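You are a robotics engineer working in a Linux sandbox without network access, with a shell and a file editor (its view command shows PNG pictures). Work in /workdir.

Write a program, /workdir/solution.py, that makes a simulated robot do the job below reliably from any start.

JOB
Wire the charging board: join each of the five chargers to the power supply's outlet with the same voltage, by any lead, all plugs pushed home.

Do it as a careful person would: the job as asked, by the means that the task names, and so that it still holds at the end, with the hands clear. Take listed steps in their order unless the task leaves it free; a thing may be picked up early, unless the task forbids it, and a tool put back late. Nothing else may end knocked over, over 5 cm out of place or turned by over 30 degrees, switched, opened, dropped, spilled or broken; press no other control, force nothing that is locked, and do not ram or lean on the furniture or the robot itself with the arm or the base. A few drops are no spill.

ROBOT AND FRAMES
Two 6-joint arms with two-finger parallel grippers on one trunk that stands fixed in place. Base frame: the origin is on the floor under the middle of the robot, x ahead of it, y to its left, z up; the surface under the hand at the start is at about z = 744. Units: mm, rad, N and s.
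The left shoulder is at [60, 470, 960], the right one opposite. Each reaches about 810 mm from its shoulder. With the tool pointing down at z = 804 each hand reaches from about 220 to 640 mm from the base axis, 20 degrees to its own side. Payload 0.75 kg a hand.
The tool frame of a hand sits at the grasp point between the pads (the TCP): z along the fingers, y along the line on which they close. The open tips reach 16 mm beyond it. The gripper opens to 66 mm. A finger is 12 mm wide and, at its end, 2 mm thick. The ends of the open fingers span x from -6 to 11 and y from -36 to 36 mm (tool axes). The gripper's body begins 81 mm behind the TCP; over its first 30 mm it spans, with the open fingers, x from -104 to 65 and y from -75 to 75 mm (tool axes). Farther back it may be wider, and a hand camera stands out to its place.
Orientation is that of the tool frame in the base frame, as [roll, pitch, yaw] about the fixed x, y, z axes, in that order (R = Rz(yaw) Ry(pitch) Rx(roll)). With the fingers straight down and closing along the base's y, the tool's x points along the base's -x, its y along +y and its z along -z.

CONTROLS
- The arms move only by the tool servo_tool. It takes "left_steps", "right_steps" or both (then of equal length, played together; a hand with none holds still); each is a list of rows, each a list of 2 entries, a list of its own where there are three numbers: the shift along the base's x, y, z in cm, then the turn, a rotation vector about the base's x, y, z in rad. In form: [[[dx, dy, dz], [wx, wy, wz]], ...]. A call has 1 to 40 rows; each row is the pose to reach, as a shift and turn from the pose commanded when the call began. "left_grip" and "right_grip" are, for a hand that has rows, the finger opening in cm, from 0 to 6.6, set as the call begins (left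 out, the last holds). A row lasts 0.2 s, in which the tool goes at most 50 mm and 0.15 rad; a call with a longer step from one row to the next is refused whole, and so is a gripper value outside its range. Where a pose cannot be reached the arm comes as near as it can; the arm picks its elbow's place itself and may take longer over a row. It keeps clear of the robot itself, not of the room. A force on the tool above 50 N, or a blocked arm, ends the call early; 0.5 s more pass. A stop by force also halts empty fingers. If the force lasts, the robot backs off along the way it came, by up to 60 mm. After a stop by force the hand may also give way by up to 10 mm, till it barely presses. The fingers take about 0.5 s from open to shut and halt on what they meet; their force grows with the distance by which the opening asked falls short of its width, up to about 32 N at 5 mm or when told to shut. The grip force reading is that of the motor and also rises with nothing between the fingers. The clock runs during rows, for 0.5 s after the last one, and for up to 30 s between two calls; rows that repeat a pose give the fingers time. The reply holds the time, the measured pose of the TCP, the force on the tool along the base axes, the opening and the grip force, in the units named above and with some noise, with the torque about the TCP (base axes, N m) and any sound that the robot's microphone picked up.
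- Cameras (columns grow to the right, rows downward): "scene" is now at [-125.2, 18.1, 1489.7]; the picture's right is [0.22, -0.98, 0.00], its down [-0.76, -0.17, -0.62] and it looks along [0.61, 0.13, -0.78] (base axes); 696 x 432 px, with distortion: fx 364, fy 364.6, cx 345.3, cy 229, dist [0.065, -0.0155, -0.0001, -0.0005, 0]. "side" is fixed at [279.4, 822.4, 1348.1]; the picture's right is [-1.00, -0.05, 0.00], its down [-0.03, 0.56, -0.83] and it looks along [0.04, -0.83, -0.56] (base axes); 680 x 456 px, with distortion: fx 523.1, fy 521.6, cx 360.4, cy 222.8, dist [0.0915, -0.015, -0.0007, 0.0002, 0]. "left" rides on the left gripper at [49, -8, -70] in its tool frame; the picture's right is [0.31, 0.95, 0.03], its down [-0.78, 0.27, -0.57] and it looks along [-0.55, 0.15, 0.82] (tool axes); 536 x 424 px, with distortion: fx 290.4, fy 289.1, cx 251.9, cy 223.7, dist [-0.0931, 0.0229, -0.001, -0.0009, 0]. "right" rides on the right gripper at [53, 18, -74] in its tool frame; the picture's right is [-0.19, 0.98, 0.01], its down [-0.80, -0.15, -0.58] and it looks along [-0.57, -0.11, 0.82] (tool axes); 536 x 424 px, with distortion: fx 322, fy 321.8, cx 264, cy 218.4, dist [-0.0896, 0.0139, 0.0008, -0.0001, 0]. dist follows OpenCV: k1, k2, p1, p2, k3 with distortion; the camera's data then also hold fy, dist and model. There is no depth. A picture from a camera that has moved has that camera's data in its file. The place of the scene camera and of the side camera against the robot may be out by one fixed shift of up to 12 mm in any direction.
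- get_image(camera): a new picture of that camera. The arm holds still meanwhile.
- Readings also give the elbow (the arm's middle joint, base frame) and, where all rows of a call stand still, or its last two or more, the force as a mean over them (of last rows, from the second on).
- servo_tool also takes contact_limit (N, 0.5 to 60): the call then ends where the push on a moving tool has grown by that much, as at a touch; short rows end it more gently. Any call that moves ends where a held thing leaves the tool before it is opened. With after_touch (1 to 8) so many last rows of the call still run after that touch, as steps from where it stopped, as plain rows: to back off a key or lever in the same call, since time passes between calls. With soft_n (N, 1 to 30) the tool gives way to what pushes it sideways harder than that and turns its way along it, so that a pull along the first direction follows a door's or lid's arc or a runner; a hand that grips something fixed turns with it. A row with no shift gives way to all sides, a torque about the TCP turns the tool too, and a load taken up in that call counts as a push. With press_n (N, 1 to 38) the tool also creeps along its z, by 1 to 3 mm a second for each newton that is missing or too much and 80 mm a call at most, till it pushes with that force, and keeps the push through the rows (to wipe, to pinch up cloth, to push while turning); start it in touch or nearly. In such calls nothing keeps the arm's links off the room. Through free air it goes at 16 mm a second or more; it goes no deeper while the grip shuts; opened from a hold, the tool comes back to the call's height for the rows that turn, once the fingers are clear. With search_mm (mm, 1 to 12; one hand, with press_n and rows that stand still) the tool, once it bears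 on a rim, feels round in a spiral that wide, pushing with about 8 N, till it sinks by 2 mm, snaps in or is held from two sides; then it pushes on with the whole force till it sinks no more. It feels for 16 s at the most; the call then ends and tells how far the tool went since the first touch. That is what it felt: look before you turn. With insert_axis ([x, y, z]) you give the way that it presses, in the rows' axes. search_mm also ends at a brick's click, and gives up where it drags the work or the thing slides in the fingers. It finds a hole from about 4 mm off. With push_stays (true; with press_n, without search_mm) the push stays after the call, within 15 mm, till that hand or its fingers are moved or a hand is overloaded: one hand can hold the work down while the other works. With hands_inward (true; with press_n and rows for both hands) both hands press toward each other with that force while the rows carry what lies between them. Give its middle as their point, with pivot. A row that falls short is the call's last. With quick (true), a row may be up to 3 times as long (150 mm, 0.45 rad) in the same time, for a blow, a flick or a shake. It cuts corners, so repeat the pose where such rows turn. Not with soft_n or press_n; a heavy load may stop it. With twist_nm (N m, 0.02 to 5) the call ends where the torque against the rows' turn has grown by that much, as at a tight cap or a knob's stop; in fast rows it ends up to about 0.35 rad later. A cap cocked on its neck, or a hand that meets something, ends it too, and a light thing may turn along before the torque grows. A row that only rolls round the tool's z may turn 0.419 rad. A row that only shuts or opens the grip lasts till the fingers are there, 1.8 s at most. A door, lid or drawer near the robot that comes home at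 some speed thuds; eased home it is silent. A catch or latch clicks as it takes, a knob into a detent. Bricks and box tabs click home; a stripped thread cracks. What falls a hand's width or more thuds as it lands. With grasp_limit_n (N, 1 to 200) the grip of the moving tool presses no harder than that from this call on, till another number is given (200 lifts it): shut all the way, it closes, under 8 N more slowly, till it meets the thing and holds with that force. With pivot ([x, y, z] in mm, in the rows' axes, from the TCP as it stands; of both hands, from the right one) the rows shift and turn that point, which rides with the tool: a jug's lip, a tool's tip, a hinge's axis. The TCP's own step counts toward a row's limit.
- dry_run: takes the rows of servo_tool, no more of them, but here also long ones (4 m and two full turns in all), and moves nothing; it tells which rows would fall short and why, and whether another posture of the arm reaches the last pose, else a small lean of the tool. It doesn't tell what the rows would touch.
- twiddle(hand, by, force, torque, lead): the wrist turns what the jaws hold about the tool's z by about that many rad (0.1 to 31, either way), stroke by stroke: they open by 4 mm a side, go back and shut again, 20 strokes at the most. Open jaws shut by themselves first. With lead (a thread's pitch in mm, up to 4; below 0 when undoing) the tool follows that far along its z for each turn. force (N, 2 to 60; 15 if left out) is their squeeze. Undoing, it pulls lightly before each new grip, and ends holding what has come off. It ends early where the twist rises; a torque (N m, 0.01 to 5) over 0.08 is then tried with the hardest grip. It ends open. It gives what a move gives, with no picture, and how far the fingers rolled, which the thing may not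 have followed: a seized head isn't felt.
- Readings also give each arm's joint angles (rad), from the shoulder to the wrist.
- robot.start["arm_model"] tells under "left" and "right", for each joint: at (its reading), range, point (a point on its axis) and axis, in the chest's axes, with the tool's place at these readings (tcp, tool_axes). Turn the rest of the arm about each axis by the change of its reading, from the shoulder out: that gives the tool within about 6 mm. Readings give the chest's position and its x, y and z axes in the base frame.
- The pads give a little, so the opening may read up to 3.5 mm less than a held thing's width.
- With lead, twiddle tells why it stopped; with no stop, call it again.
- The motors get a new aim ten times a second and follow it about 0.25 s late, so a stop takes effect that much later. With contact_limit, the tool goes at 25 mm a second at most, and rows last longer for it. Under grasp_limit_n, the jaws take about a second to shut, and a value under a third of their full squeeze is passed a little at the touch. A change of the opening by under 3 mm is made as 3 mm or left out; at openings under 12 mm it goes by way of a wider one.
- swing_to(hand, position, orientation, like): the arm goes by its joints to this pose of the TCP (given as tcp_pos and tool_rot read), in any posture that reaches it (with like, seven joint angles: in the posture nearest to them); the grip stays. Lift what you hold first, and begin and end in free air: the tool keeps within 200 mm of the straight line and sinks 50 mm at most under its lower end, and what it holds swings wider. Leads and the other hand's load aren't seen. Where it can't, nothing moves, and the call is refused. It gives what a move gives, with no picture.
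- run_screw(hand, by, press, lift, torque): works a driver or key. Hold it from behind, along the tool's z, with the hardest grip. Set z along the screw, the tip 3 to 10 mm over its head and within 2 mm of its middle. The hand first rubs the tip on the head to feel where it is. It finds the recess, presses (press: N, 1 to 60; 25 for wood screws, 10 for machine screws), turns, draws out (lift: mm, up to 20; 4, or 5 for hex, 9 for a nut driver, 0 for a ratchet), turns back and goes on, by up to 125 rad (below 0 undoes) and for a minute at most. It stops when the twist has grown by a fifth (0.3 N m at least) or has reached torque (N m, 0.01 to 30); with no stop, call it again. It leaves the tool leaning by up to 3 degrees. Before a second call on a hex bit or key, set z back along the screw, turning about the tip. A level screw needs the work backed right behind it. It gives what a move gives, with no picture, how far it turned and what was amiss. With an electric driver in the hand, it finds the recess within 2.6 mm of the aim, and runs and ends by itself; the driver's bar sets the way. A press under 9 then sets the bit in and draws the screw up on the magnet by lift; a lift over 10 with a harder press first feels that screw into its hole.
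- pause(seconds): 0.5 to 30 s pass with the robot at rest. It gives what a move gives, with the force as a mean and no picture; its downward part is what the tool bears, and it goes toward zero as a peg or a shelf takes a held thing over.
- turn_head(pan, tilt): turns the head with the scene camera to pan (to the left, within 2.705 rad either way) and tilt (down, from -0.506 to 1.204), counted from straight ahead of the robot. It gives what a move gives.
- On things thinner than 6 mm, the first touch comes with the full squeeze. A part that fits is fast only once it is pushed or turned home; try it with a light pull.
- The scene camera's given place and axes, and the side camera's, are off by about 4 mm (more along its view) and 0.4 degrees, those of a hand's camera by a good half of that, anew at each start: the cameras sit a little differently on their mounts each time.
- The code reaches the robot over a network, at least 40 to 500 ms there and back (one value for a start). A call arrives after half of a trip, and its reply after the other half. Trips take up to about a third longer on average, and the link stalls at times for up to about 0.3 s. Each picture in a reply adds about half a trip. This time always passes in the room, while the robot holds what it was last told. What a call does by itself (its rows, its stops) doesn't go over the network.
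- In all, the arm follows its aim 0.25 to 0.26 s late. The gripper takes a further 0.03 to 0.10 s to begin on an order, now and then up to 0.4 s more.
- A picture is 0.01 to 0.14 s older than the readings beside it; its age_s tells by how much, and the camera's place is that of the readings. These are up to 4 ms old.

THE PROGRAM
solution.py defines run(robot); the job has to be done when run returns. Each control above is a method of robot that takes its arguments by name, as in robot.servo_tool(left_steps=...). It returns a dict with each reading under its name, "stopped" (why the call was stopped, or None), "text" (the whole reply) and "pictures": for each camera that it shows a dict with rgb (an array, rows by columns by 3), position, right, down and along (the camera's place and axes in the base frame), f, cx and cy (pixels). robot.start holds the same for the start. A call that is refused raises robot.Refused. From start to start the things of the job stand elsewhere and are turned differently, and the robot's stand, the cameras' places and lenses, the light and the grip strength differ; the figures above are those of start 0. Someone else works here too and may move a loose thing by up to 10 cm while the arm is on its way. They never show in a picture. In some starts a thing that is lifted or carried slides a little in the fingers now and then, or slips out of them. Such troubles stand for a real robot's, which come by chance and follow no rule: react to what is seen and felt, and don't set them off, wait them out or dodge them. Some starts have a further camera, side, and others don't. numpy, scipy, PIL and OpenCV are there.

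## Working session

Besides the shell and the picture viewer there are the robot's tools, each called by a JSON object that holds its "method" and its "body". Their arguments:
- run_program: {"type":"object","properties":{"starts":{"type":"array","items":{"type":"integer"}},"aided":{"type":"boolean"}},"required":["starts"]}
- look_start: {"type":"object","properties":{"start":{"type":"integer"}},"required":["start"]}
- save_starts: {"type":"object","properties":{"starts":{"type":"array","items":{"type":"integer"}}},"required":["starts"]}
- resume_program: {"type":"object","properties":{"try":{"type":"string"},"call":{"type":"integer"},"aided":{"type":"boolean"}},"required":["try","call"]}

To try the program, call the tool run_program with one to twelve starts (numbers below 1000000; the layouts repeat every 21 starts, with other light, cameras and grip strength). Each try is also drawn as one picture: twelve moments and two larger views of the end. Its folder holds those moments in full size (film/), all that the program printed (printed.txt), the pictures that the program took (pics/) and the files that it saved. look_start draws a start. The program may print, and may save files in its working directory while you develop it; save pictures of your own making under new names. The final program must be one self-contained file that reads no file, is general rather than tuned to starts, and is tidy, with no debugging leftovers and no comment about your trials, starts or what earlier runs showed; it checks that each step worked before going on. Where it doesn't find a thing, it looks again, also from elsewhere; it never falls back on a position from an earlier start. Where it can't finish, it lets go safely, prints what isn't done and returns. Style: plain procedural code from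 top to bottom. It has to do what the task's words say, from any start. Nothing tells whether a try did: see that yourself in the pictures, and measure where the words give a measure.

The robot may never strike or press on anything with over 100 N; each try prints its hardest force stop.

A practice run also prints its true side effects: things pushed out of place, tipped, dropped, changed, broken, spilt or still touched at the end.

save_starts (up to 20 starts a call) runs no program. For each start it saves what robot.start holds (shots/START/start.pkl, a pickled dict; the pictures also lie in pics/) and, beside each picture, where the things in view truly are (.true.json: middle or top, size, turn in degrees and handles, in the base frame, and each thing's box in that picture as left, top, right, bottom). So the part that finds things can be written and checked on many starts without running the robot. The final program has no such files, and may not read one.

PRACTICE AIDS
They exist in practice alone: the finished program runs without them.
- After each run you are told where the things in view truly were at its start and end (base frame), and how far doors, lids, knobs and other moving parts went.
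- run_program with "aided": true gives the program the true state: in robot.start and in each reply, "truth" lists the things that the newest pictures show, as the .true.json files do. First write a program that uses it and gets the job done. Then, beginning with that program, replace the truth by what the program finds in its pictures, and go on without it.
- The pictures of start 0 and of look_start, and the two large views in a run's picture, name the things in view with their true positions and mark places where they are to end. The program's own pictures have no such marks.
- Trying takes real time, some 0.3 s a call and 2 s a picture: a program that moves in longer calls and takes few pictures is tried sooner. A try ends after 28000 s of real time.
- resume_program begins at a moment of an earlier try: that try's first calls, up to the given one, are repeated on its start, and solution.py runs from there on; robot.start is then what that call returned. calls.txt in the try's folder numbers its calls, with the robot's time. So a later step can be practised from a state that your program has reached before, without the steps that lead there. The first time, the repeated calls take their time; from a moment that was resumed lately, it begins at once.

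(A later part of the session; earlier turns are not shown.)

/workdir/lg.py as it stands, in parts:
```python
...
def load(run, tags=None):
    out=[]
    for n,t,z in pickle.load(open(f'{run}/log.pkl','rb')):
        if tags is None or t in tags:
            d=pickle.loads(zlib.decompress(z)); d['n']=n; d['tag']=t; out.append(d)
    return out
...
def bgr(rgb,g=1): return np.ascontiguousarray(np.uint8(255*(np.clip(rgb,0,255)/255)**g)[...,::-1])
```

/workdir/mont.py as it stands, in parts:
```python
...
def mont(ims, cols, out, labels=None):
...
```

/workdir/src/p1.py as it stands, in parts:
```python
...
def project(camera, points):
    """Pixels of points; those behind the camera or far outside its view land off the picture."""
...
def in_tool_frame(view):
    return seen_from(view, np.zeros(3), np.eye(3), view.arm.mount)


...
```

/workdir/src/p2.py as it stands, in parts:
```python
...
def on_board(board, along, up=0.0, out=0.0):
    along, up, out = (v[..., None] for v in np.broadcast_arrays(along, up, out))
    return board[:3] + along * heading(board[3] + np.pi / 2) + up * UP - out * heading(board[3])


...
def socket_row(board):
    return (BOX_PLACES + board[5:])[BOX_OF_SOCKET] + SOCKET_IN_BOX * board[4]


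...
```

```bash
cd /workdir && cat src/p3.py
```

```text
# ---------------------------------------------------------------- the leads

# The leads are told apart by colour: three by their tint against the table, two by brightness.
TINTS = {"red": [0.5, -0.22, -0.28], "yellow": [0.42, 0.24, -0.66], "blue": [-0.36, -0.03, 0.39]}
LEADS = list(TINTS) + ["white", "black"]

# A plug at size 1, x toward the pin: the corners of its rounded body, and the sleeve behind it.
PLUG_HALF, CABLE_HALF, BODY_END, PIN_END = 5.5, 2.4, 12.0, 22.0
BODY = np.array([np.multiply(signs, corner) for signs in itertools.product((-1, 1), repeat=3)
                 for corner in ([12, 4.3, 4.3], [10.8, 5.5, 4.3], [10.8, 4.3, 5.5])])
SLEEVE = np.array([[x, radius * np.cos(angle), radius * np.sin(angle)]
                   for x, radius in ((-12, 4.2), (-22, 3.0)) for angle in np.arange(12) * np.pi / 6])


def table_height(board):
    return board[2] - SOCKET_HEIGHT * board[4]


def lying_height(board):
    return table_height(board) + PLUG_HALF * board[4]


def on_table(board, points):
    """Whether points lie over the part of the table in front of the board."""
    along, _, out = board_coordinates(board, points)
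    return (along < 318) & (out > 17) & (out < 278)


def ramp(values, low, high):
    return np.clip((values - low) / (high - low), 0, 1)


def disc(width):
    return cv2.getStructuringElement(cv2.MORPH_ELLIPSE, (int(width / 2) * 2 + 1,) * 2)


def plan_view(board, camera, visible, middle, half_size, pitch):
    """The picture redrawn from above at the height of middle, as one map for each lead's colour."""
    x, y = grid(*[(m - half, m + half, pitch) for m, half in zip(middle, half_size)])
    points = np.stack([x, y, x * 0 + middle[2]], -1)
    pixels = project(camera, points)
    seen = sample(visible, pixels) > 0.99
    table = seen & on_table(board, points)
    if table.sum() < 100:
        return None
    tint = np.log(sample(cv2.GaussianBlur(camera.rgb, (0, 0), 0.6), pixels) + 6)
    light = tint.mean(2)
    tint -= light[..., None]
    tint -= np.median(tint[table], 0)
    light -= np.median(light[table])
    strength = np.linalg.norm(tint, axis=2) + 1e-6
    bare = np.where(table & (strength < 0.1) & (light > -0.7), light, 0)
    shade = cv2.medianBlur(np.uint8(255 * ramp(bare, -1, 1)), int(25 / pitch) * 2 + 1)
    light -= shade / 127.5 - 1
    maps = {name: ramp(tint @ usual / np.dot(usual, usual), 0.08, 1)
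            * ramp(tint @ unit(usual) / strength, 0.86, 0.95) for name, usual in TINTS.items()}
    warmth = (np.clip(tint[..., 0] - tint[..., 2], -0.01, 0.07)
              * ramp(cv2.dilate(strength, disc(9)), 0.18, 0.1))
    maps["white"] = ramp(light + 3 * warmth, 0.04, 0.5) * ramp(strength, 0.18, 0.1)
    maps["black"] = ramp(-light, 0.25, 1.1) * ramp(strength, 0.3, 0.18)
    maps = {name: np.float32(image * seen) for name, image in maps.items()}
    bulks = {name: cv2.morphologyEx(cv2.morphologyEx(image, cv2.MORPH_CLOSE, disc(gap / pitch)),
                                    cv2.MORPH_OPEN, disc(32 / pitch))
             for (name, image), gap in zip(maps.items(), (22, 22, 1, 1, 1))}
    boxes = table & (bulks["red"] + bulks["yellow"] > 0.5)
    thin = {name: (table & ~boxes) * np.maximum(image - cv2.dilate(bulks[name], disc(8 / pitch)), 0)
            for name, image in maps.items()}
    return SimpleNamespace(eye=camera.place, points=points, pitch=pitch, seen=seen, maps=maps,
                           colours=np.float32(np.dstack([light, 3 * tint[..., ::2]])), thin=thin, boxes=boxes)


def plan_pixels(plan, points):
    """Where a plan view shows these points."""
    corner, sight = plan.points[0, 0], points - plan.eye
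    level = plan.eye + sight * (corner[2] - plan.eye[2]) / sight[..., 2:]
    return (level - corner)[..., 1::-1] / plan.pitch


def spot_plugs(plan, lead):
    """Places and headings of the thick ends in a lead's map, the likeliest first."""
    stride = round(2 / plan.pitch)
    image = cv2.blur(plan.thin[lead], (stride, stride))[::stride, ::stride]
    x, y = grid(*[(-36, 37, 2.0)] * 2)
    yaws, scores = np.arange(36) * np.pi / 18, []
    for yaw in yaws:
        ahead, aside = x * np.cos(yaw) + y * np.sin(yaw), y * np.cos(yaw) - x * np.sin(yaw)

        def zone(middle, length, side, width):
            inside = (ramp(abs(ahead - middle), length / 2 + 1, length / 2 - 1)
                      * ramp(abs(abs(aside) - side), width / 2 + 1, width / 2 - 1))
            return inside / inside.sum()

        pattern = (zone(0, 22, 0, 12) + 0.4 * zone(-23, 18, 0, 6) - 0.7 * zone(26, 16, 0, 16)
                   - 0.9 * zone(0, 44, 14.5, 7))
        scores.append(cv2.filter2D(image, -1, pattern, borderType=cv2.BORDER_CONSTANT))
    score, best = np.max(scores, 0), np.argmax(scores, 0)
    tops = np.argwhere((score == ndimage.maximum_filter(score, 21)) & (score > 0.15))
    return sorted((SimpleNamespace(lead=lead, place=plan.points[i * stride, j * stride], pitch=0.0,
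                                   yaw=yaws[best[i, j]], score=score[i, j]) for i, j in tops),
                  key=lambda plug: -plug.score)


def plug_points(board, pose, points):
    """Points of a plug whose pose is x, y, z, yaw, pitch and roll."""
    rotation = turn(UP * pose[3]) @ turn([0, -pose[4], 0]) @ turn([pose[5], 0, 0])
    return pose[:3] + board[4] * points @ rotation.T


def edge_steps(plan, image, points, count, width):
    """By how much a map falls off across the outline of a convex thing, all round it."""
    hull = cv2.convexHull(np.float32(plan_pixels(plan, points)))[:, 0]
    sides = np.roll(hull, -1, 0) - hull
    lengths = np.hypot(*sides.T) + 1e-6
    ends = np.cumsum(lengths)
    way = (np.arange(count) + 0.5) / count * ends[-1]
    k = np.searchsorted(ends, way)
    tangents = sides[k] / lengths[k, None]
    outline = hull[k] + sides[k] - tangents * (ends[k] - way)[:, None]
    outward = tangents[:, ::-1] * [1, -1] * width / plan.pitch
    inside, outside = sample(image, np.array([outline - outward, outline + outward]))
    return inside - outside


def fit_plug(board, plans, plug):
    """Fit a plug's outline to close views; its score tells how much of it they bear out."""
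    def outline(pose, width, measure):
        parts = (plug_points(board, pose, BODY), 90), (plug_points(board, pose, SLEEVE), 40)
        return np.mean([np.concatenate([measure(plan, points, count, width) for points, count in parts])
                        for plan in plans])

    def by_map(plan, *where):
        return edge_steps(plan, plan.maps[plug.lead], *where)

    def by_colour(plan, *where):
        step = np.linalg.norm(edge_steps(plan, plan.colours, *where), axis=1)
        return step / (step + 0.15) + 0.1 * by_map(plan, *where)

    def oddness(pose):
        return np.log1p(np.sum(((pose[[2, 4, 5]] - [lying_height(board), 0, 0]) / [2, 0.04, 0.1]) ** 2))

    pose = np.r_[plug.place, plug.yaw, 0, 0]
    for width, measure, tilt in ((3.0, by_map, 0), (1.5, by_map, 0), (1.0, by_colour, 1), (0.6, by_colour, 1)):
        pose, _ = climb(lambda v: 100 * outline(v, width, measure) - oddness(v), pose,
                        width * np.array([0.8, 0.8, 0.8, 0.05, 0.04 * tilt, 0.08 * tilt]))
    core = plug_points(board, pose, BODY * np.linspace(0.1, 0.7, 4)[:, None, None])
    filled = np.mean([sample(plan.maps[plug.lead], plan_pixels(plan, core)) > 0.25 for plan in plans])
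    return changed(plug, place=pose[:3], yaw=pose[3], pitch=pose[4], roll=pose[5],
                   score=filled * outline(pose, 1.0, by_colour))


def trace_lead(board, plans, plug):
    """Places on the plug's body and on the cable behind it where the fingers might take hold."""
    axis = heading(plug.yaw) * np.cos(plug.pitch) + UP * np.sin(plug.pitch)
    holds = [changed(plug, place=plug.place - behind * axis, behind=behind, half=PLUG_HALF * board[4])
             for behind in (1, 3.5, -1.5, 6)]
    place, yaw = plug.place - PIN_END * board[4] * axis, plug.yaw
    for behind in range(30, 130, 8):
        bends = np.linspace(-0.6, 0.6, 25)
        rays = place - np.array([np.outer(np.arange(4, 18), heading(yaw + bend)) for bend in bends])
        cover = np.mean([sample(cv2.GaussianBlur(plan.maps[plug.lead], (0, 0), 3),
                                plan_pixels(plan, rays)).mean(1) for plan in plans], 0)
        best = (cover * np.cos(bends / 2)).argmax()
        if cover[best] < 0.1:
            break
        place, yaw = rays[best, 4], yaw + bends[best]
        if cover[best] > 0.3:
            holds.append(changed(plug, place=np.r_[place[:2], lying_height(board)], yaw=yaw, pitch=0.0,
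                                 behind=behind, half=CABLE_HALF))
    return holds


def finger_room(plans, hold):
    """The free width to the right and to the left of a hold."""
    aside, ahead = grid((1, 12, 0.5), (-8, 7, 1.0))
    room = []
    for side in (-1, 1):
        points = (hold.place + ahead[..., None] * heading(hold.yaw)
                  + side * (hold.half + aside[..., None]) * heading(hold.yaw + np.pi / 2))
        taken = np.max([sample(image, plan_pixels(plan, points)) * ((lead != hold.lead) | (aside > 5))
                        for plan in plans for lead, image in plan.maps.items()], 0) > 0.55
        room.append(aside[taken.sum(1) > 1, 0].min(initial=12))
    return np.array(room)
```

```bash
cd /workdir && cat src/p4.py src/dev.py src/devt.py; cat mk.sh nt.sh lg.py ld.py mont.py g5.py
```

```text
# ---------------------------------------------------------------- choosing poses

# The hand's outline in the tool frame: a finger's two outer edges (y from its inner face), then
# the rail that it runs on and the cameras. PAD is the point of the pads that takes a plug.
FINGER_EDGES = np.vstack([np.linspace([-1.4, 2.5, 16.3], [-20, 22, -30], 9),
                          np.linspace([8.4, 2.5, 16.3], [17, 22, -30], 9),
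                          np.linspace([-24, 27, -40], [-29, 29, -73], 5),
                          np.linspace([28, 27, -40], [28, 29, -73], 5)])
HAND_BODY = np.array([[x, y, -73] for x in (-27, 17) for y in (45, 60, 77)]
                     + [[45, 30, -62], [68, 30, -66], [-100, 22, -93], [-113, 22, -115]])
PAD = np.array([3.5, 0, 10.5])
LEANS = (0.4, 0.28, 0.55, 0.7)
ROLLS = (0, 0.15, -0.15, 0.3, -0.3, 0.45, -0.45, 0.6, -0.6)


def clearance(job, arm, place, rotation, opening):
    """The least gap from the hand to the board, its plugs, the robot's deck and loose boxes."""
    half = np.vstack([FINGER_EDGES + [0, opening / 2, 0], HAND_BODY])
    points = place + np.vstack([half, half * [1, -1, 1]]) @ rotation.T
    along, up, out = board_coordinates(job.board, points)
    size = job.board[4]
    gaps = [np.maximum(out, up - size * np.where(abs(along) < 110, 51, 39)),
            np.maximum(out - 15, up + 21 * size),
            (points - arm.shoulder - [110, 0, -122])[:, ::2].max(1)]
    gaps += [np.max([abs(along - socket_row(job.board)[socket]) - 7, up - 7, out - 45], 0)
             for socket in job.seated]
    beside = sample(job.box_distance, plan_pixels(job.plan, points[None] * [1, 1, 0]
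                                                  + UP * lying_height(job.board)), 99)[0]
    return min(np.min(gaps), 4 + 0.2 * np.maximum(beside, up - 8).min())


def comfort(job, arm, point, rotation, opening):
    """How well the hand can come down to this point with its pads; -inf where it can't."""
    place = point - rotation @ PAD
    reach = min(ease(arm, place + height * UP, rotation) for height in (0, 60))
    gap = clearance(job, arm, place, rotation, opening) if reach > 0 else 0
    return -np.inf if gap < 1 else 2 * min(reach - 0.25, 0) + 0.1 * min(gap - 5, 0)


def best_approach(job, arm, socket, lean):
    """The merit and the roll of the best way to hold a plug into a socket at this lean."""
    home = on_board(job.board, socket_row(job.board)[socket], 0, BODY_END * job.board[4])

    def merit(roll):
        rotation = hand_rotation(job.board[3], lean, roll)
        beyond = home + 20 * heading(job.board[3]) - rotation @ PAD
        return (comfort(job, arm, home, rotation, 17) - 0.4 * abs(roll)
                if ease(arm, beyond, rotation) > 0 else -np.inf)

    return max((merit(roll), roll) for roll in ROLLS)


def best_grip(job, plug, socket):
    """The arm and pose that take a plug and bring it to the socket; None if there are none.

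    Without a socket any grip will do, since the plug is only to be laid elsewhere.
    """
    best, grip = -np.inf, None
    leans, flips = (LEANS, [0]) if socket is not None else (LEANS + (0.1, -0.1, -0.3), [0, np.pi])
    for arm, lean, flip in itertools.product(job.arms, leans, flips):
        onward = 0 if socket is None else best_approach(job, arm, socket, lean)[0]
        for roll in ROLLS[:5 if socket is not None else None]:
            rotation = hand_rotation(plug.yaw + flip, lean + plug.pitch * np.cos(flip), roll)
            merit = onward - 1.5 * abs(roll) - abs(lean - 0.4) - 0.1 * flip
            if merit > best:
                merit += comfort(job, arm, plug.place, rotation, 19)
            if merit > best:
                best, grip = merit, SimpleNamespace(arm=arm, lean=lean, flip=flip,
                                                    rotation=rotation, merit=merit)
    return grip


def look_pose(job, arm, target, yaw, slant, distance):
    """A pose that shows the target between the open fingers from above, slanting across yaw."""
    best, pose = -np.inf, None
    sight = unit(np.array([8.0, 0, 16]) - arm.mount[0])
    wanted = unit(0.3 * heading(yaw) + slant * heading(yaw + np.pi / 2) - UP)
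    for swing, lean, roll in itertools.product(np.arange(-5, 6) * 0.55, (-0.3, -0.1, 0.1, 0.3), ROLLS):
        rotation = hand_rotation(yaw + swing, lean, roll)
        place = target - rotation @ (sight * distance + arm.mount[0])
        merit = -np.linalg.norm(rotation @ sight - wanted) - 0.15 * abs(swing)
        if (merit > best and ease(arm, place, rotation) > 0.03
                and clearance(job, arm, place, rotation, 66) > 8):
            best, pose = merit, (place, rotation)
    return pose


# ---------------------------------------------------------------- looking for plugs

def travel(robot, job, arm, place, rotation, grip=None):
    """Go to a pose by way of a height that clears the board, with the other hand out of the way."""
    for other in job.arms:
        if other is not arm:
            park(robot, other)
    height = job.board[2] + 85
    rise(robot, arm, height)
    if place[2] < height - 10:
        move(robot, arm, np.r_[place[:2], height], rotation, grip)
        move(robot, arm, place, rotation, step=12)
    else:
        move(robot, arm, place, rotation, grip)


def overview(robot, job):
    """Draw a new plan of the whole table from the head's picture."""
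    for arm in job.arms:
        park(robot, arm)
    board, camera = job.board, scene_view(robot)
    camera.place += job.scene_shift
    middle = on_board(board, -40, lying_height(board) - board[2], 140)
    job.plan = plan_view(board, camera, np.ones(camera.rgb.shape[:2]), middle, (210, 460), 2.0)
    job.box_distance = 2 * (ndimage.distance_transform_edt(~job.plan.boxes)
                            - ndimage.distance_transform_edt(job.plan.boxes))
    keep('scene', view=camera, board=board, seated=dict(job.seated))  # dev


def hand_plan(robot, job, arm, pose, middle, half_size, pitch):
    travel(robot, job, arm, *pose, grip=66)
    view = hand_view(robot, arm)
    DEV.views.append(view)  # dev
    return plan_view(job.board, view, finger_mask(view), middle, (half_size,) * 2, pitch)


def sweep_table(robot, job, leads):
    """Look for plugs with the hand cameras, all over the table."""
    plugs, board = [], job.board
    for along, out in itertools.product((230, 70, -90, -270), (80, 210)):
        target = on_board(board, along, lying_height(board) - board[2], out)
        arm = job.arms[int(target[1] < 0)]
        pose = look_pose(job, arm, target, board[3], 0, 270)
        plan = pose and hand_plan(robot, job, arm, pose, target, 150, 1.0)
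        if plan:
            plugs += [plug for lead in leads for plug in spot_plugs(plan, lead)[:2]
                      if fit_plug(board, [plan], plug).score > 0.4]
    return plugs


def close_look(robot, job, arm, plug):
    """Measure a plug from two sides. Returns it, or None where there is none, and the views."""
    plans = []
    DEV.views = []  # dev
    for slant in (0.25, -0.25):
        pose = look_pose(job, arm, plug.place - 15 * heading(plug.yaw), plug.yaw, slant, 185)
        plans.append(pose and hand_plan(robot, job, arm, pose, plug.place, 100, 0.5))
    plans = [plan for plan in plans if plan]
    near = [next((other for other in spot_plugs(plan, plug.lead)
                  if np.linalg.norm(other.place - plug.place) < 45), plug) for plan in plans]
    fits = [fit_plug(job.board, plans, other) for other in near]
    best = max(fits, key=lambda fit: fit.score, default=None)
    keep('look', views=DEV.views, plug=plug, board=job.board, fit=best)  # dev
    if best: note('fit', best.score, 'moved', best.place - plug.place, 'dyaw', wrapped(best.yaw - plug.yaw), 'pitch', best.pitch)  # dev
    return best if best and best.score > 0.35 else None, plans


# ---------------------------------------------------------------- handling a plug

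def choose_hold(job, plans, plug, socket):
    """Where and how to take a lead: by its plug for the socket, else so as to lay it out anew."""
    holds = trace_lead(job.board, plans, plug)
    for hold in holds:
        hold.room = finger_room(plans, hold)
        hold.merit = (0.4 * min(*hold.room, 7) - 0.015 * abs(hold.behind - 1)
                      - 2 * sum(np.linalg.norm(hold.place - place) < 7 for place in job.fumbles))
    holds.sort(key=lambda hold: -hold.merit)
    for hold in holds:
        if hold.half > CABLE_HALF and hold.merit > 0.9 and abs(plug.pitch) < 0.3:
            hold.grip, hold.direct = best_grip(job, hold, socket), True
            if hold.grip:
                return hold
    for hold in holds:
        hold.grip, hold.direct = best_grip(job, hold, None), False
    return max((hold for hold in holds if hold.grip), key=lambda hold: hold.merit + hold.grip.merit,
               default=None)


def holding(arm, hold):
    return -3 < arm.opening - 2 * hold.half < 0.7


def let_go(robot, arm, opening):
    """Open the fingers a little, without pushing on anything, and draw them out lengthwise."""
    send(robot, arm, [arm.joints])
    set_grip(robot, arm, opening)
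    place, rotation = true_pose(arm)
    move(robot, arm, place - 45 * rotation[:, 2], rotation, step=10)


def pick_up(robot, job, plug, hold):
    """Take hold and lift. Notes in hold how the plug sits in the hand; tells whether it does."""
    arm, rotation = hold.grip.arm, hold.grip.rotation
    gaps = np.clip(hold.room - 3.5, 1.7, 4.5)
    middle = hold.place + (gaps[1] - gaps[0]) / 2 * heading(hold.yaw + np.pi / 2)
    opening = max(2 * hold.half + gaps.sum(), 12)
    upward = unit(UP - rotation[2, 1] * rotation[:, 1])
    travel(robot, job, arm, middle + 95 * upward - rotation @ PAD, rotation, opening)
    settle(robot, arm, middle + 16 * upward, rotation, PAD, 0.3 * gaps.min() + 0.3, step=12)
    if not arm.stopped:
        move(robot, arm, middle - rotation @ PAD, rotation, step=4, contact_limit=9)
    set_grip(robot, arm, 0)
    place, facing = true_pose(arm)
    hold.centre = facing.T @ (plug.place - place) * [1, 0, 1]
    hold.axis = unit(facing.T @ (heading(plug.yaw) + np.tan(plug.pitch) * UP) * [1, 0, 1])
    note('closed', arm.opening, hold.centre, 'lateral', (facing.T @ (middle - place))[1], arm.force)  # dev
    if arm.opening < 1.5:
        let_go(robot, arm, opening)
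        return False
    hold.direct &= holding(arm, hold) and hold.centre[2] < FINGERTIP[2]
    back = (10 if hold.direct else 30) * heading(hold.yaw)
    if clearance(job, arm, place + 8 * upward - back, rotation, arm.opening) < 2:
        back = 0
    move(robot, arm, place + 8 * upward - back, rotation, step=8)
    move(robot, arm, place + 95 * upward - back, rotation, step=20)
    hold.direct &= holding(arm, hold)
    keep('held', view=hand_view(robot, arm))  # dev
    return arm.opening > 1.5


def free_spot(job, plug, hold, socket):
    """The hand's pose for laying a plug on bare table from where it can be taken to its socket."""
    board, plan, arm = job.board, job.plan, hold.grip.arm
    others = np.max([image for lead, image in plan.maps.items() if lead != plug.lead], 0)
    space = plan.pitch * ndimage.distance_transform_edt((others < 0.18) & on_table(board, plan.points))
    along, out = (v.ravel() for v in grid((-290, 280, 15.0), (55, 240, 15.0)))
    places = on_board(board, along, lying_height(board) - board[2], out)
    moved = np.linalg.norm(places - plug.place, axis=1)
    merit = -abs(moved - 50) / 120
    for seat in (seat for seat, lead in job.seated.items() if lead == plug.lead):
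        merit -= np.maximum(np.hypot(along - socket_row(board)[seat], out - 40) - 330, 0) / 15
    options = []
    for swing in (0, 0.5, -0.5, 1.0, -1.0, 1.6, -1.6):
        line = places[:, None] + np.outer([-25, -10, 5, 20], heading(plug.yaw + swing))
        bare = np.minimum(sample(space, plan_pixels(plan, line)).min(1), 28) / 12
        options += zip(merit + bare - 0.5 * abs(swing), itertools.repeat(swing), places)
    for purpose in (socket, None):
        for _, swing, place in sorted(options, key=lambda option: -option[0])[:1500]:
            point = place + turn(UP * swing) @ (hold.place - plug.place) * [1, 1, 0]
            rotation = hand_rotation(hold.yaw + swing + hold.grip.flip, hold.grip.lean)
            if comfort(job, arm, point, rotation, 24) > -0.4:
                grip = best_grip(job, changed(plug, place=place, yaw=plug.yaw + swing, pitch=0), purpose)
                if grip and grip.merit > -0.7:
                    note('lay at', np.array(board_coordinates(board, place)), swing)  # dev
                    return point - rotation @ PAD, rotation
    return hold.place - hold.grip.rotation @ PAD, hold.grip.rotation


def lay_down(robot, job, plug, hold, socket):
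    arm = hold.grip.arm
    place, rotation = free_spot(job, plug, hold, socket)
    travel(robot, job, arm, place + 20 * UP, rotation)
    move(robot, arm, place + UP, rotation, step=4, contact_limit=9)
    let_go(robot, arm, max(arm.opening + 10, 20))


def plug_in(robot, job, hold, socket):
    """Bring the held plug to a socket and push it home; tells whether it snapped in."""
    arm, board = hold.grip.arm, job.board
    along = socket_row(board)[socket]
    tip = hold.centre + PIN_END * board[4] * hold.axis
    rotation = hand_rotation(board[3], np.arcsin(hold.axis[2]),
                             best_approach(job, arm, socket, hold.grip.lean)[1])
    travel(robot, job, arm, on_board(board, along, 0, 16) - rotation @ tip, rotation)
    for force, width in ((26, 5), (36, 8)):
        if not holding(arm, hold):
            break
        settle(robot, arm, on_board(board, along, 0, 4), rotation, tip, 0.9)
        note('front', where(job, arm, tip) - [along, 0, 0], arm.opening, arm.force); keep('front', view=hand_view(robot, arm))  # dev
        reply = send(robot, arm, [arm.joints + arm.lead] * 3, press_n=force, search_mm=width,
                     insert_axis=heading(board[3]).tolist())
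        place, facing = true_pose(arm)
        depth = -board_coordinates(board, place + facing @ tip)[2]
        note('pushed', where(job, arm, tip) - [along, 0, 0], arm.opening, arm.force)  # dev
        if "heard: snap" in reply["text"] and depth > 4:
            let_go(robot, arm, 17 * board[4])
            keep('after', view=hand_view(robot, arm), socket=socket, lead=hold.lead, board=board)  # dev
            return True
        keep('failed', view=hand_view(robot, arm))  # dev
        move(robot, arm, place - (depth + 16) * heading(board[3]), rotation, step=6)
    return False


# ---------------------------------------------------------------- the job

def next_socket(job, lead):
    """The socket that this lead's next plug goes to: a charger first, then its outlet."""
    for charger, outlet in job.pairs:
        ends = job.seated.get(charger), job.seated.get(outlet)
        if lead in ends:
            return None if all(ends) else outlet if ends[0] else charger
    return next(charger for charger, outlet in job.pairs
                if charger not in job.seated and outlet not in job.seated)


def choose_plug(job, plugs):
    """The plug to go for next, and how often there was no luck at that spot."""
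    best, choice = -np.inf, (None, 1)
    row = socket_row(job.board)
    for plug in plugs:
        along, _, out = board_coordinates(job.board, plug.place)
        seats = [row[seat] for seat, lead in job.seated.items() if lead == plug.lead]
        if any(not 55 < np.hypot(along - seat, out) < 500 for seat in seats):
            continue
        misses = sum(other.lead == plug.lead and np.linalg.norm(other.place - plug.place) < 20
                     for other in job.misses)
        rival = max(other.score for other in plugs if other.lead == plug.lead)
        merit = (4 * min(plug.score / rival, 0.75) + 2 * min(plug.score, 0.5) + 1.0 * len(seats)
                 - 1.5 * misses - out / 250 - abs(along - row[next_socket(job, plug.lead)]) / 400
                 - ramp(-along, 360, 420))
        if merit > best:
            best, choice = merit, (plug, misses)
    return choice


def handle_plug(robot, job, spotted):
    """Plug in a spotted plug, or at least lay it out better; tells whether either was done."""
    socket = next_socket(job, spotted.lead)
    note('---- PLUG', spotted.lead, 'to', socket, np.array(board_coordinates(job.board, spotted.place)), 'yaw', wrapped(spotted.yaw), 'score', spotted.score)  # dev
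    grip = best_grip(job, spotted, socket)
    plug, plans = close_look(robot, job, grip.arm if grip else job.arms[int(spotted.place[1] < 0)], spotted)
    hold = plug and choose_hold(job, plans, plug, socket)
    if not hold:
        return False
    note('hold', hold.grip.arm.name, 'direct', hold.direct, 'behind', hold.behind, 'room', hold.room, 'lean', hold.grip.lean, 'roll', np.arcsin(hold.grip.rotation[2, 1]), 'flip', hold.grip.flip, 'merit', hold.grip.merit)  # dev
    arm = hold.grip.arm
    if not pick_up(robot, job, plug, hold):
        job.fumbles.append(hold.place)
        return False
    if hold.direct and plug_in(robot, job, hold, socket):
        job.seated[socket] = plug.lead
        note('SEATED', socket)  # dev
    elif arm.opening > 1.5:
        lay_down(robot, job, plug, hold, socket)
    return True


def wire_board(robot, job):
    job.pairs.sort(key=lambda pair: abs(SOCKET_IN_BOX[pair[1]]))
    spotted = spot_board(scene_view(robot), job.board[2])
    job.scene_shift = np.zeros(3) if spotted is None else job.board[:3] - spotted[:3]
    note('board', job.board[:5], 'shift', job.scene_shift, [len(v.marks) for v in job.views]); keep('cal', job=slim(job))  # dev
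    for _ in range(24):
        leads = [lead for lead in LEADS if next_socket(job, lead) is not None]
        if not leads:
            break
        overview(robot, job)
        plugs = [plug for lead in leads for plug in spot_plugs(job.plan, lead)[:4]]
        plug, misses = choose_plug(job, plugs)
        if misses:
            note('sweep')  # dev
            plug, _ = choose_plug(job, plugs + sweep_table(robot, job, leads))
        if plug and not handle_plug(robot, job, plug):
            job.misses.append(plug)
    overview(robot, job)


def run(robot):
    job = SimpleNamespace(arms=[new_arm(robot, "left", 1), new_arm(robot, "right", -1)],
                          pairs=[], seated={}, misses=[], fumbles=[])
    for arm in job.arms:
        park(robot, arm)
    job.first_board = find_board(robot)
    if job.first_board is None or not measure_board(robot, job):
        print("Not done: the board and its labels could not be made out; nothing is wired.")
        return
    wire_board(robot, job)
    print(sorted(job.seated.items()))

# ---- development only
import pickle, time, base64, zlib, traceback
np.set_printoptions(precision=2, suppress=True, linewidth=220)
DEV = SimpleNamespace(views=[], n=0, log=[], truth=None, clock=0, out=[])
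def note(*a):
    DEV.out.append(f'[{DEV.n} {DEV.clock:.0f}s] ' + ' '.join(f'{x:.2f}' if isinstance(x, (float, np.floating)) else str(x) for x in a))
def keep(tag, **k):
    DEV.log.append((DEV.n, tag, zlib.compress(pickle.dumps(dict(k, truth=DEV.truth)), 1)))
def slim(job):
    return changed(job, views=[])
class Proxy:
    def __init__(s, r): s.r = r; s.start = r.start; s.Refused = r.Refused; DEV.truth = r.start.get('truth')
    def __getattr__(s, k):
        def f(**a):
            DEV.n += 1
            r = getattr(s.r, k)(**a)
            DEV.truth = r.get('truth', DEV.truth); DEV.clock = r.get('clock', DEV.clock); DEV.reply = r
            if k != 'get_image':
                extra = [l[:95] for l in r['text'].split('head pan, tilt')[-1].split('\n')[1:] if not l.startswith('stops so far') and 'as much as was asked' not in l]
                extra += [l for l in r['text'].split('\n') if 'first touch' in l]
                if extra: note('REPLY', k, extra)
            return r
        return f
_run = run
def run(robot):
    t = time.process_time()
    try: _run(Proxy(robot))
    except Exception: note(traceback.format_exc()); print(traceback.format_exc())
    note('cpu', time.process_time() - t)
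    pickle.dump(DEV.log, open('log.pkl', 'wb')); open('notes.txt', 'w').write('\n'.join(DEV.out) + '\n')
def truth_plugs():
    T = DEV.truth if isinstance(DEV.truth, list) else DEV.truth['things']
    out = {}
    for t in T:
        if t['name'].endswith('lead'):
            c = t['name'].split()[0]; K = np.array(t['corners'])
            for p in T:
                if p['name'] == c + ' barrel plug':
                    m = np.array(p['centre']); k = K[np.linalg.norm(K - m, axis=1).argmin()]
                    out.setdefault(c, []).append((m, unit(m - k)))
    for c in out: out[c].sort(key=lambda v: -v[0][1])
    return out
def shot(robot, arm, tag):
    v = hand_view(robot, arm); keep(tag, view=v); return v
def where(job, arm, point):
    p, R = true_pose(arm); d = p + R @ point - job.board[:3]
    return np.array([d @ heading(job.board[3] + np.pi / 2), d[2], -d @ heading(job.board[3])])
#!/bin/bash
cd /workdir; for f in "$@"; do cat $f; echo; done > solution.py; python3 -m py_compile solution.py
#!/bin/bash
sed -e 's/REPLY servo_tool//; s/stopped in row [0-9]* ([a-z]* hand)://; s/the [a-z]* tool went since the first touch/went/; s/it sank and bears again, or is held from two sides[^'"'"']*/sank/; s/  */ /g; s/ [0-9]*s\]/]/' $1/notes.txt | cut -c1-${2:-170}
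import pickle, zlib, sys, numpy as np, cv2, glob
from mont import mont
np.set_printoptions(precision=2, suppress=True, linewidth=200)
def load(run, tags=None):
    out=[]
    for n,t,z in pickle.load(open(f'{run}/log.pkl','rb')):
        if tags is None or t in tags:
            d=pickle.loads(zlib.decompress(z)); d['n']=n; d['tag']=t; out.append(d)
    return out
def truth_plugs(T):
    T = T if isinstance(T, list) else T['things']
    out = {}
    for t in T:
        if t['name'].endswith('lead'):
            c = t['name'].split()[0]; K = np.array(t['corners'])
            for p in T:
                if p['name'] == c + ' barrel plug':
                    m = np.array(p['centre']); k = K[np.linalg.norm(K - m, axis=1).argmin()]
                    out.setdefault(c, []).append((m, (m - k)/np.linalg.norm(m-k)))
    for c in out: out[c].sort(key=lambda v: -v[0][1])
    return out
def bgr(rgb,g=1): return np.ascontiguousarray(np.uint8(255*(np.clip(rgb,0,255)/255)**g)[...,::-1])
import os
for _f in ('p1','p2','p3','p4'):
    if os.path.exists(f'/workdir/src/{_f}.py'): exec(compile(open(f'/workdir/src/{_f}.py').read(),f'src/{_f}.py','exec'))
from lg import *
import cv2, numpy as np, sys
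def mont(ims, cols, out, labels=None):
    h=max(i.shape[0] for i in ims); w=max(i.shape[1] for i in ims)
    rows=(len(ims)+cols-1)//cols
    M=np.zeros((rows*h,cols*w,3),np.uint8)
    for k,i in enumerate(ims):
        if i.ndim==2: i=cv2.cvtColor(i,cv2.COLOR_GRAY2BGR)
        i=i.copy()
        if labels: cv2.putText(i,str(labels[k]),(4,14),0,0.5,(0,255,255),1)
        M[k//cols*h:k//cols*h+i.shape[0],k%cols*w:k%cols*w+i.shape[1]]=i
    cv2.imwrite(out,M)
if __name__=='__main__':
    cols=int(sys.argv[1]); s=float(sys.argv[2]); fs=sys.argv[3:]
    mont([cv2.resize(cv2.imread(f),None,fx=s,fy=s,interpolation=cv2.INTER_AREA if s<1 else cv2.INTER_CUBIC) for f in fs],cols,'v/m.png',[f.split('/')[-1][:-4] for f in fs])
from ld import *
import time
D=pickle.load(open('P.pkl','rb')); ims=[]; lab=[]; rows=[]
def draw(view,board,p,sz=170):
    im=cv2.resize(bgr(view.rgb,.7),None,fx=1.3,fy=1.3); pose=np.r_[p.place,p.yaw,p.pitch,p.roll]
    for part in (BODY,SLEEVE):
        cv2.polylines(im,[cv2.convexHull(np.int32(((project(view,plug_points(board,pose,part))+.5)*1.3-.5)*16))],True,(0,255,0),1,cv2.LINE_AA,4)
    x,y=np.int32(project(view,p.place)*1.3); h=sz//2
    return cv2.copyMakeBorder(im,300,300,300,300,0)[y+300-h:y+300+h,x+240:x+360]
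if __name__=='__main__':
  for d in D:
    b=d['job'].board; t=time.time(); c=np.r_[d['c'][:2],lying_height(b)]
    plans=[plan_view(b,v,finger_mask(v),c,(60,60),.5) for v in d['views']]
    C=[p for p in spot_plugs(plans[1],d['colour']) if np.linalg.norm(p.place-c)<30]
    if not C: print(d['run'],d['colour'],'none'); continue
    p=fit_plug(b,plans,C[0]); zt=np.median([e['c0'][2] for e in D if e['run']==d['run']])
    rows.append([*(p.place-C[0].place)[:2],np.degrees(wrapped(p.yaw-C[0].yaw)),np.degrees(wrapped(p.yaw-np.arctan2(d['a'][1],d['a'][0]))),p.place[2]-c[2],d['c0'][2]-zt,np.degrees(p.pitch),np.degrees(p.roll),C[0].score,p.score])
    if p.score<.7 or abs(rows[-1][4])>2 or abs(rows[-1][6])>4: print(d['run'],d['colour'],np.array(rows[-1]))
    ims.append(draw(d['views'][1],b,p)); lab.append(f"{d['run']} {p.score:.2f}")
  print(np.median(rows,0),np.std(rows,0),time.time()-t); mont(ims,16,'v/m.png',lab)
```

```bash
cd /workdir && ./nt.sh runs/012_start0 200 | head -150
```

```text
[47] board [519.21 60.57 783.17 -0.02 1. ] shift [ 7.51 -4.08 0. ] [12, 9, 5, 4, 8, 8, 11, 11, 3, 11, 3, 5, 7, 7, 10, 11, 7]
[48] ---- PLUG white to 0 [270.79 -29.4 97.4 ] yaw 1.57 score 1.04
[55] fit 0.72 moved [ 2.12 5.43 -0.31] dyaw -0.01 pitch -0.00
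[55] hold left direct True behind 1 room [12. 12.] lean 0.40 roll 0.00 flip 0 merit -0.01
[60] closed 9.90 [ 2.96 -0. 12.71] lateral -0.40 [-1.3 -1.27 8.52]
[70] front [-0.66 0.38 4.07] 9.90 [ 0.1 -2. -3.7]
[72] ['heard: snap', ' sank', 'went: [9.0, 1.3, -3.3]']
[72] pushed [ 0.18 -0.15 -8.7 ] 9.90 [-14.65 3.72 1.45]
[76] SEATED 0
[79] ---- PLUG white to 4 [-113.08 -29.4 86.72] yaw -1.40 score 1.04
[86] fit 0.72 moved [-7.28 2.74 1. ] dyaw -0.02 pitch 0.01
[86] hold left direct True behind 1 room [10. 12.] lean 0.40 roll 0.00 flip 0 merit -0.17
[92] closed 9.90 [ 4.63 -0. 11.13] lateral -1.73 [-7. 8.5 3.12]
[102] front [ 0.38 -1.32 5.05] 9.90 [ 2. -0.7 -3. ]
[104] ['went: [0.8, 2.6, 7.5]']
[104] pushed [-8.29 17.46 -0.11] 9.90 [-16. 2.12 -0.9 ]
[111] front [ 5.79 -3.09 0.26] 9.90 [ 4.1 -4.7 -3.5]
[113] ['heard: snap', ' sank', 'went: [8.8, -1.9, -1.2]']
[113] pushed [-0.19 0.87 -8.25] 10.10 [-18.99 13. 2.94]
[117] SEATED 4
[120] ---- PLUG yellow to 8 [-277.44 -29.4 105.86] yaw -1.92 score 0.89
[128] fit 0.95 moved [-9.63 2.06 -0.52] dyaw -0.11 pitch 0.00
[128] hold right direct True behind 1 room [12. 12.] lean 0.40 roll -0.15 flip 0 merit -0.35
[136] closed 9.90 [ 3.67 -0. 14.27] lateral -0.18 [-5.1 -5.09 6.41]
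[145] front [0.09 0.39 3.36] 9.90 [-1.2 -0.8 -2.6]
[147] ['went: [0.4, 0.8, -3.7]']
[147] pushed [ 5.11 1.83 -1.13] 9.90 [-14.71 -0.38 0.72]
[154] front [ 0.39 -0.04 5.17] 9.90 [-5.4 -5.1 1.6]
[156] ['heard: snap', ' sank', 'went: [7.1, 0.2, 0.4]']
[156] pushed [ 0.81 -1.17 -9.62] 9.90 [-15.96 -8.57 7.22]
[160] SEATED 8
[163] ---- PLUG yellow to 3 [113.51 -29.4 54.66] yaw 1.05 score 0.92
[170] fit 0.98 moved [0.33 3.98 0.16] dyaw 0.08 pitch 0.00
[170] hold left direct True behind 1 room [12. 12.] lean 0.55 roll 0.00 flip 0 merit -0.17
[176] closed 9.90 [ 3.64 0. 12.76] lateral 1.63 [-4.79 4.01 5.2 ]
[187] front [-0.99 0.24 3.92] 9.90 [ 5.3 -7.2 -4.5]
[189] ['went: [0.0, -2.2, -3.3]']
[189] pushed [-12. 3.93 -0.53] 9.90 [-14.12 0.86 -0.38]
[196] front [-0.12 0.08 5.58] 9.90 [ 0.2 1.8 -0.5]
[198] [' sank', 'went: [8.0, 8.6, 0.9]']
[198] pushed [ 0.05 -0.56 -6.88] 9.90 [-14.96 0.29 -1.55]
[200] lay at [ 70. -29.4 70. ] 0
[210] ---- PLUG yellow to 3 [ 71.27 -29.4 67.93] yaw 0.87 score 0.90
[217] fit 0.94 moved [-2.62 3.25 1.12] dyaw -0.09 pitch -0.01
[217] hold left direct False behind 30 room [12. 12.] lean 0.40 roll 0.00 flip 0 merit 0.00
[223] closed 2.00 [-23.7 0. 22.78] lateral 1.62 [-1.61 2.54 2.49]
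[226] lay at [100. -29.4 70. ] 0
[235] ---- PLUG yellow to 3 [ 97.27 -29.4 68.38] yaw 0.87 score 0.88
[242] fit 0.94 moved [-1.27 3.78 1.74] dyaw -0.12 pitch -0.04
[242] hold left direct True behind -1.50 room [ 2.5 12. ] lean 0.40 roll 0.00 flip 0 merit 0.00
[251] closed 10.10 [ 6.83 0. 13.44] lateral 3.26 [-0.82 1.74 3.26]
[261] front [-1.26 1.72 3.53] 9.90 [ 7. -8.3 -4. ]
[263] ['went: [3.2, 4.2, -4.2]']
[263] pushed [-0.37 2.61 -4.58] 9.90 [-16.06 1.76 0.69]
[270] front [2.07 1.07 3.9 ] 9.90 [-5.4 4.4 1.3]
[272] [' the force on the tool passed its limit at 50 N (the readings are ', 'went: [5.1, 5.5, 6.2]']
[272] pushed [-0.01 2.43 -5.04] 9.90 [-15.79 2.4 0.19]
[274] lay at [ 70. -29.4 70. ] 0
[284] ---- PLUG yellow to 3 [ 65.24 -29.4 69.82] yaw 0.70 score 0.92
[291] fit 0.94 moved [-2.97 3.77 1.67] dyaw -0.00 pitch -0.04
[291] hold left direct False behind 30 room [12. 12.] lean 0.40 roll -0.00 flip 0 merit 0.00
[297] closed 1.70 [-23.95 0. 21.99] lateral 1.35 [-4.62 6.49 3.92]
[300] lay at [100. -29.4 70. ] 0
[310] ---- PLUG yellow to 3 [ 97.27 -29.4 68.38] yaw 0.70 score 0.87
[317] fit 0.96 moved [-3.75 3.49 3.02] dyaw -0.08 pitch -0.26
[317] hold left direct False behind 30 room [12. 12.] lean 0.40 roll 0.00 flip 0 merit 0.00
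[324] closed 0.90 [-23.09 0. 20.69] lateral 0.64 [-1.24 2.41 3.99]
[330] ---- PLUG blue to 9 [-133.19 -29.4 92.37] yaw -0.87 score 1.03
[337] fit 0.92 moved [-5.55 3.85 -0.9 ] dyaw -0.08 pitch 0.01
[337] hold right direct True behind 1 room [12. 12.] lean 0.40 roll 0.00 flip 0 merit -0.19
[343] closed 9.90 [ 3.51 0. 13.5 ] lateral 0.13 [-3.78 -5.16 6.05]
[353] front [ 0.4 -0.43 4.59] 9.90 [-2.3 -0.3 -3.2]
[355] [' sank', 'went: [7.6, -2.1, -3.3]']
[355] pushed [ 0.52 -0.4 -7.37] 9.90 [-15.07 -1.38 1.55]
[359] front [0.15 0.52 3.64] 9.90 [-5. -2.3 1.8]
[361] ['heard: snap', ' sank', 'went: [6.4, 0.0, 0.2]']
[361] pushed [ 0.76 -1.23 -9.23] 9.90 [-14.4 -5.27 6.78]
[365] SEATED 9
[368] ---- PLUG yellow to 3 [ 80.64 -29.4 104.09] yaw 0.52 score 0.88
[375] fit 0.94 moved [-4.8 4.77 3.99] dyaw -0.00 pitch -0.18
[375] hold left direct True behind 1 room [ 2.5 12. ] lean 0.40 roll -0.00 flip 0 merit 0.00
[384] closed 12.80 [ 2.62 -0. 9.95] lateral -0.71 [-0.66 1.39 1.85]
[387] lay at [ 55. -29.4 70. ] 0
[396] ---- PLUG yellow to 3 [ 53.17 -29.4 73.61] yaw 0.00 score 0.93
[403] fit 0.97 moved [-2.77 4.8 0.68] dyaw 0.05 pitch 0.00
[403] hold left direct True behind 1 room [ 2.5 12. ] lean 0.40 roll 0.00 flip 0 merit 0.00
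[411] closed 13.90 [ 2.69 -0. 12.39] lateral -0.96 [-2.28 3.16 5.34]
[414] lay at [100. -29.4 70. ] 0
[423] ---- PLUG blue to 5 [ 67.5 -29.4 169.87] yaw 1.92 score 0.96
[430] fit 0.91 moved [-0.64 5.39 -0.27] dyaw 0.07 pitch -0.01
[430] hold left direct True behind -1.50 room [ 6.5 12. ] lean 0.40 roll 0.15 flip 0 merit -0.57
[437] closed 10.10 [ 5.35 -0. 12.15] lateral 0.48 [0.48 0.94 5.56]
[447] front [-0.53 -0.51 3.91] 9.90 [ 6.1 -6.3 -2.5]
[449] ['went: [1.0, 2.6, 7.1]']
[449] pushed [-8.47 9.85 -0.88] 9.90 [-15.79 2.96 -0.56]
[456] front [ 7.66 -3.09 -0.84] 9.90 [-6.9 5.9 -0.7]
[458] ['heard: snap', ' sank', 'went: [9.5, -0.8, -3.7]']
[458] pushed [-0.2 -0.73 -9.99] 9.90 [-15.89 7.56 1.98]
[462] SEATED 5
[465] ---- PLUG red to 1 [280.2 -29.4 131.57] yaw 1.57 score 1.14
[472] fit 0.95 moved [ 3.16 7.38 -0.54] dyaw -0.03 pitch -0.00
[472] hold left direct True behind 1 room [12. 12.] lean 0.40 roll 0.00 flip 0 merit 0.00
[478] closed 9.90 [ 5.1 0. 11.96] lateral 0.79 [ 1.28 -0.44 0.67]
[487] front [-0.09 -0.61 4.36] 9.90 [ 5.7 -3.7 -4.9]
[489] ['went: [3.4, 6.9, -3.2]']
[489] pushed [-0.03 -0.58 -2.5 ] 9.90 [-14.18 0.54 -0.23]
[496] front [1.13 0.2 1.13] 10.10 [ 3.5 -2. -2.9]
[498] ['heard: snap', ' sank', 'went: [6.8, -0.5, 0.2]']
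[498] pushed [ 0.04 -0.12 -8.53] 9.90 [-14.13 5.89 3.53]
[502] SEATED 1
[505] ---- PLUG red to 6 [-168.85 -29.4 187.77] yaw -1.57 score 1.13
[512] fit 0.94 moved [-7.53 6.12 0.08] dyaw -0.03 pitch 0.02
[512] hold right direct True behind 1 room [12. 12.] lean 0.40 roll 0.00 flip 0 merit -0.32
[518] closed 9.90 [ 2.09 0. 12.23] lateral 0.21 [-4.39 -8.12 4.78]
[529] front [ 0.37 -1.29 2.87] 9.90 [ 6.2 7. -3.2]
[531] ['went: [1.0, -1.3, -0.1]']
[531] pushed [10.21 4.79 -1.29] 9.90 [-13.79 -0.54 0.8 ]
[538] front [-5.97 -0.53 -1.38] 9.90 [-6.5 -1.3 4.1]
[540] ['heard: snap', ' sank', 'went: [9.7, 4.6, 5.0]']
[540] pushed [ 0.42 0.81 -10.35] 9.90 [-15.04 -5.37 1.01]
[544] SEATED 6
[547] sweep
[564] ---- PLUG yellow to 3 [ 97.23 -29.4 70.38] yaw 0.35 score 0.96
[572] fit 0.96 moved [-1.57 4.14 0.87] dyaw -0.10 pitch 0.00
[572] hold left direct False behind 30 room [12. 12.] lean 0.40 roll 0.00 flip 0 merit 0.00
[577] closed 2.00 [-23.91 -0. 23.16] lateral -0.32 [-0.3 -0.09 0.54]
[580] lay at [ 55. -29.4 85. ] 0
[589] ---- PLUG yellow to 3 [ 56.79 -29.4 95.68] yaw 0.00 score 0.96
[596] fit 0.97 moved [-2.47 5.81 0.31] dyaw 0.01 pitch 0.01
[596] hold left direct True behind 3.50 room [ 2.5 12. ] lean 0.40 roll 0.00 flip 0 merit 0.00
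[605] closed 14.20 [ 1.62 -0. 12.97] lateral -0.50 [-0.84 1.18 6.83]
[608] lay at [100. -29.4 70. ] 0
[617] sweep
[634] ---- PLUG yellow to 3 [-180.17 -29.4 105.55] yaw 2.27 score 0.69
[641] fit 0.21 moved [ 1.44 -6.14 2.93] dyaw 3.04 pitch 0.02
[644] sweep
[661] ---- PLUG yellow to 3 [100.2 -29.4 68.52] yaw 0.17 score 1.31
[669] fit 0.97 moved [-1.98 -0.47 0.69] dyaw -0.04 pitch 0.00
[669] hold left direct True behind 1 room [ 2.5 12. ] lean 0.40 roll 0.00 flip 0 merit 0.00
[677] closed 13.60 [ 3.16 -0. 12.31] lateral -0.46 [-2.44 2.3 2.76]
[680] lay at [ 55. -29.4 85. ] 0
[689] ---- PLUG yellow to 3 [ 54.99 -29.4 83.64] yaw 0.00 score 0.84
[696] fit 0.98 moved [-1.74 3.84 0.07] dyaw -0.07 pitch 0.01
[696] hold left direct False behind 30 room [12. 12.] lean 0.40 roll -0.00 flip 0 merit 0.00
[702] closed 3.80 [-22.2 -0. 23.51] lateral -0.39 [-2.22 1.24 7.47]
[705] lay at [100. -29.4 70. ] 0
[714] sweep
[731] ---- PLUG yellow to 3 [102.24 -29.4 66.56] yaw 0.00 score 1.23
[739] fit 0.99 moved [-2.37 1.35 0.15] dyaw 0.05 pitch 0.01
[739] hold left direct True behind 1 room [12. 12.] lean 0.40 roll 0.00 flip 0 merit 0.00
```

```bash
cd /workdir && python3 -c "
from ld import *
L=load('runs/012_start0',['front'])
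print(len(L),[d['n'] for d in L])
import json
T=L[0]['truth']; T = T if isinstance(T, list) else T['things']
for t in T: print(json.dumps(t)[:420])
"; ls runs
```

```text
23 [71, 103, 112, 146, 155, 188, 197, 262, 271, 354, 360, 448, 457, 488, 497, 530, 539, 757, 766, 797, 806, 835, 844]
{"name": "black lead", "centre": [324.0, 22.0, 747.0], "corners": [[299.0, -159.0, 750.0], [299.0, -159.0, 750.0], [302.0, 203.0, 750.0], [302.0, 203.0, 750.0]], "top_z": 750.0}
{"name": "black barrel plug", "centre": [289.0, 219.0, 750.0], "size": [11.0, 11.0, 44.0], "yaw": -37.0, "tilt": 90, "foot_top_z": [744.0, 756.0]}
{"name": "black barrel plug", "centre": [309.0, -176.0, 750.0], "size": [11.0, 11.0, 44.0], "yaw": -121.0, "tilt": 90, "foot_top_z": [744.0, 756.0]}
{"name": "red lead", "centre": [381.0, 137.0, 747.0], "corners": [[379.0, -61.0, 750.0], [379.0, -61.0, 750.0], [388.0, 336.0, 750.0], [388.0, 336.0, 750.0]], "top_z": 750.0}
{"name": "red barrel plug", "centre": [389.0, 356.0, 750.0], "size": [11.0, 11.0, 44.0], "yaw": 152.0, "tilt": 90, "foot_top_z": [744.0, 756.0]}
{"name": "red barrel plug", "centre": [382.0, -81.0, 750.0], "size": [11.0, 11.0, 44.0], "yaw": 28.0, "tilt": 90, "foot_top_z": [744.0, 756.0]}
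{"name": "white lead", "centre": [399.0, 167.0, 757.0], "corners": [[418.0, -22.0, 751.0], [418.0, -22.0, 751.0], [470.0, 315.0, 779.0], [430.0, 306.0, 774.0]], "top_z": 779.0}
{"name": "white barrel plug", "centre": [490.0, 315.0, 779.0], "size": [11.0, 11.0, 44.0], "yaw": 15.0, "tilt": 89, "foot_top_z": [773.0, 785.0]}
{"name": "white barrel plug", "centre": [421.0, -42.0, 750.0], "size": [11.0, 11.0, 44.0], "yaw": -81.0, "tilt": 88, "foot_top_z": [744.0, 757.0]}
{"name": "blue lead", "centre": [383.0, 150.0, 748.0], "corners": [[342.0, 342.0, 750.0], [398.0, -44.0, 750.0], [398.0, -44.0, 750.0], [342.0, 342.0, 750.0]], "top_z": 750.0}
{"name": "blue barrel plug", "centre": [332.0, 360.0, 750.0], "size": [11.0, 11.0, 44.0], "yaw": -124.0, "tilt": 90, "foot_top_z": [744.0, 756.0]}
{"name": "blue barrel plug", "centre": [404.0, -63.0, 750.0], "size": [11.0, 11.0, 44.0], "yaw": -72.0, "tilt": 89, "foot_top_z": [744.0, 756.0]}
{"name": "yellow lead", "centre": [442.0, 3.0, 747.0], "corners": [[408.0, -190.0, 750.0], [408.0, -190.0, 750.0], [467.0, 198.0, 750.0], [467.0, 198.0, 750.0]], "top_z": 750.0}
{"name": "yellow barrel plug", "centre": [474.0, 217.0, 750.0], "size": [11.0, 11.0, 44.0], "yaw": -149.0, "tilt": 90, "foot_top_z": [744.0, 756.0]}
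{"name": "yellow barrel plug", "centre": [399.0, -208.0, 750.0], "size": [11.0, 11.0, 44.0], "yaw": -26.0, "tilt": 90, "foot_top_z": [744.0, 756.0]}
{"name": "keyhole plate", "centre": [469.0, 521.0, 778.0], "size": [52.0, 52.0, 10.0], "yaw": 180.0, "tilt": 90, "foot_top_z": [752.0, 804.0]}
003_start0
004_start0
005_start0
005_start1
005_start5
005_start8
006_start0
006_start1
007_start0
007_start11
007_start6
008_start0
009_start10
009_start13
009_start14
009_start16
009_start17
009_start18
009_start2
009_start9
010_start0
011_start10
011_start13
011_start16
011_start17
011_start18
011_start2
012_start0
012_start13
```

```bash
cd /workdir && cat > h1.py <<'E'
from ld import *
run=sys.argv[1]; tags=sys.argv[2].split(','); a,b=int(sys.argv[3]),int(sys.argv[4])
job=load(run,['cal'])[0]['job']; B=job.board
L=load(run,tags)[a:b]; ims=[];lab=[]
for d in L:
    v=d['view']; s=2
    im=cv2.resize(bgr(v.rgb,.7),None,fx=s,fy=s,interpolation=cv2.INTER_CUBIC)
    for al in socket_row(B):
        t=np.linspace(0,6.3,30); px=project(v,on_board(B,al+3*np.cos(t),3*np.sin(t)))
        cv2.polylines(im,[np.int32(((px+.5)*s-.5)*16)],True,(0,255,0),1,cv2.LINE_AA,4)
    c=np.int32(project(in_tool_frame(v),np.array([-4,0,16.]))*s)
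    ims.append(im[c[1]-130:c[1]+130,c[0]-130:c[0]+130]); lab.append(f"{d['n']} {d['tag']} {v.arm.name}")
mont(ims,6,'v/m.png',lab)
E
python3 h1.py runs/012_start0 front,failed 0 24
```

```text
(no output)
```

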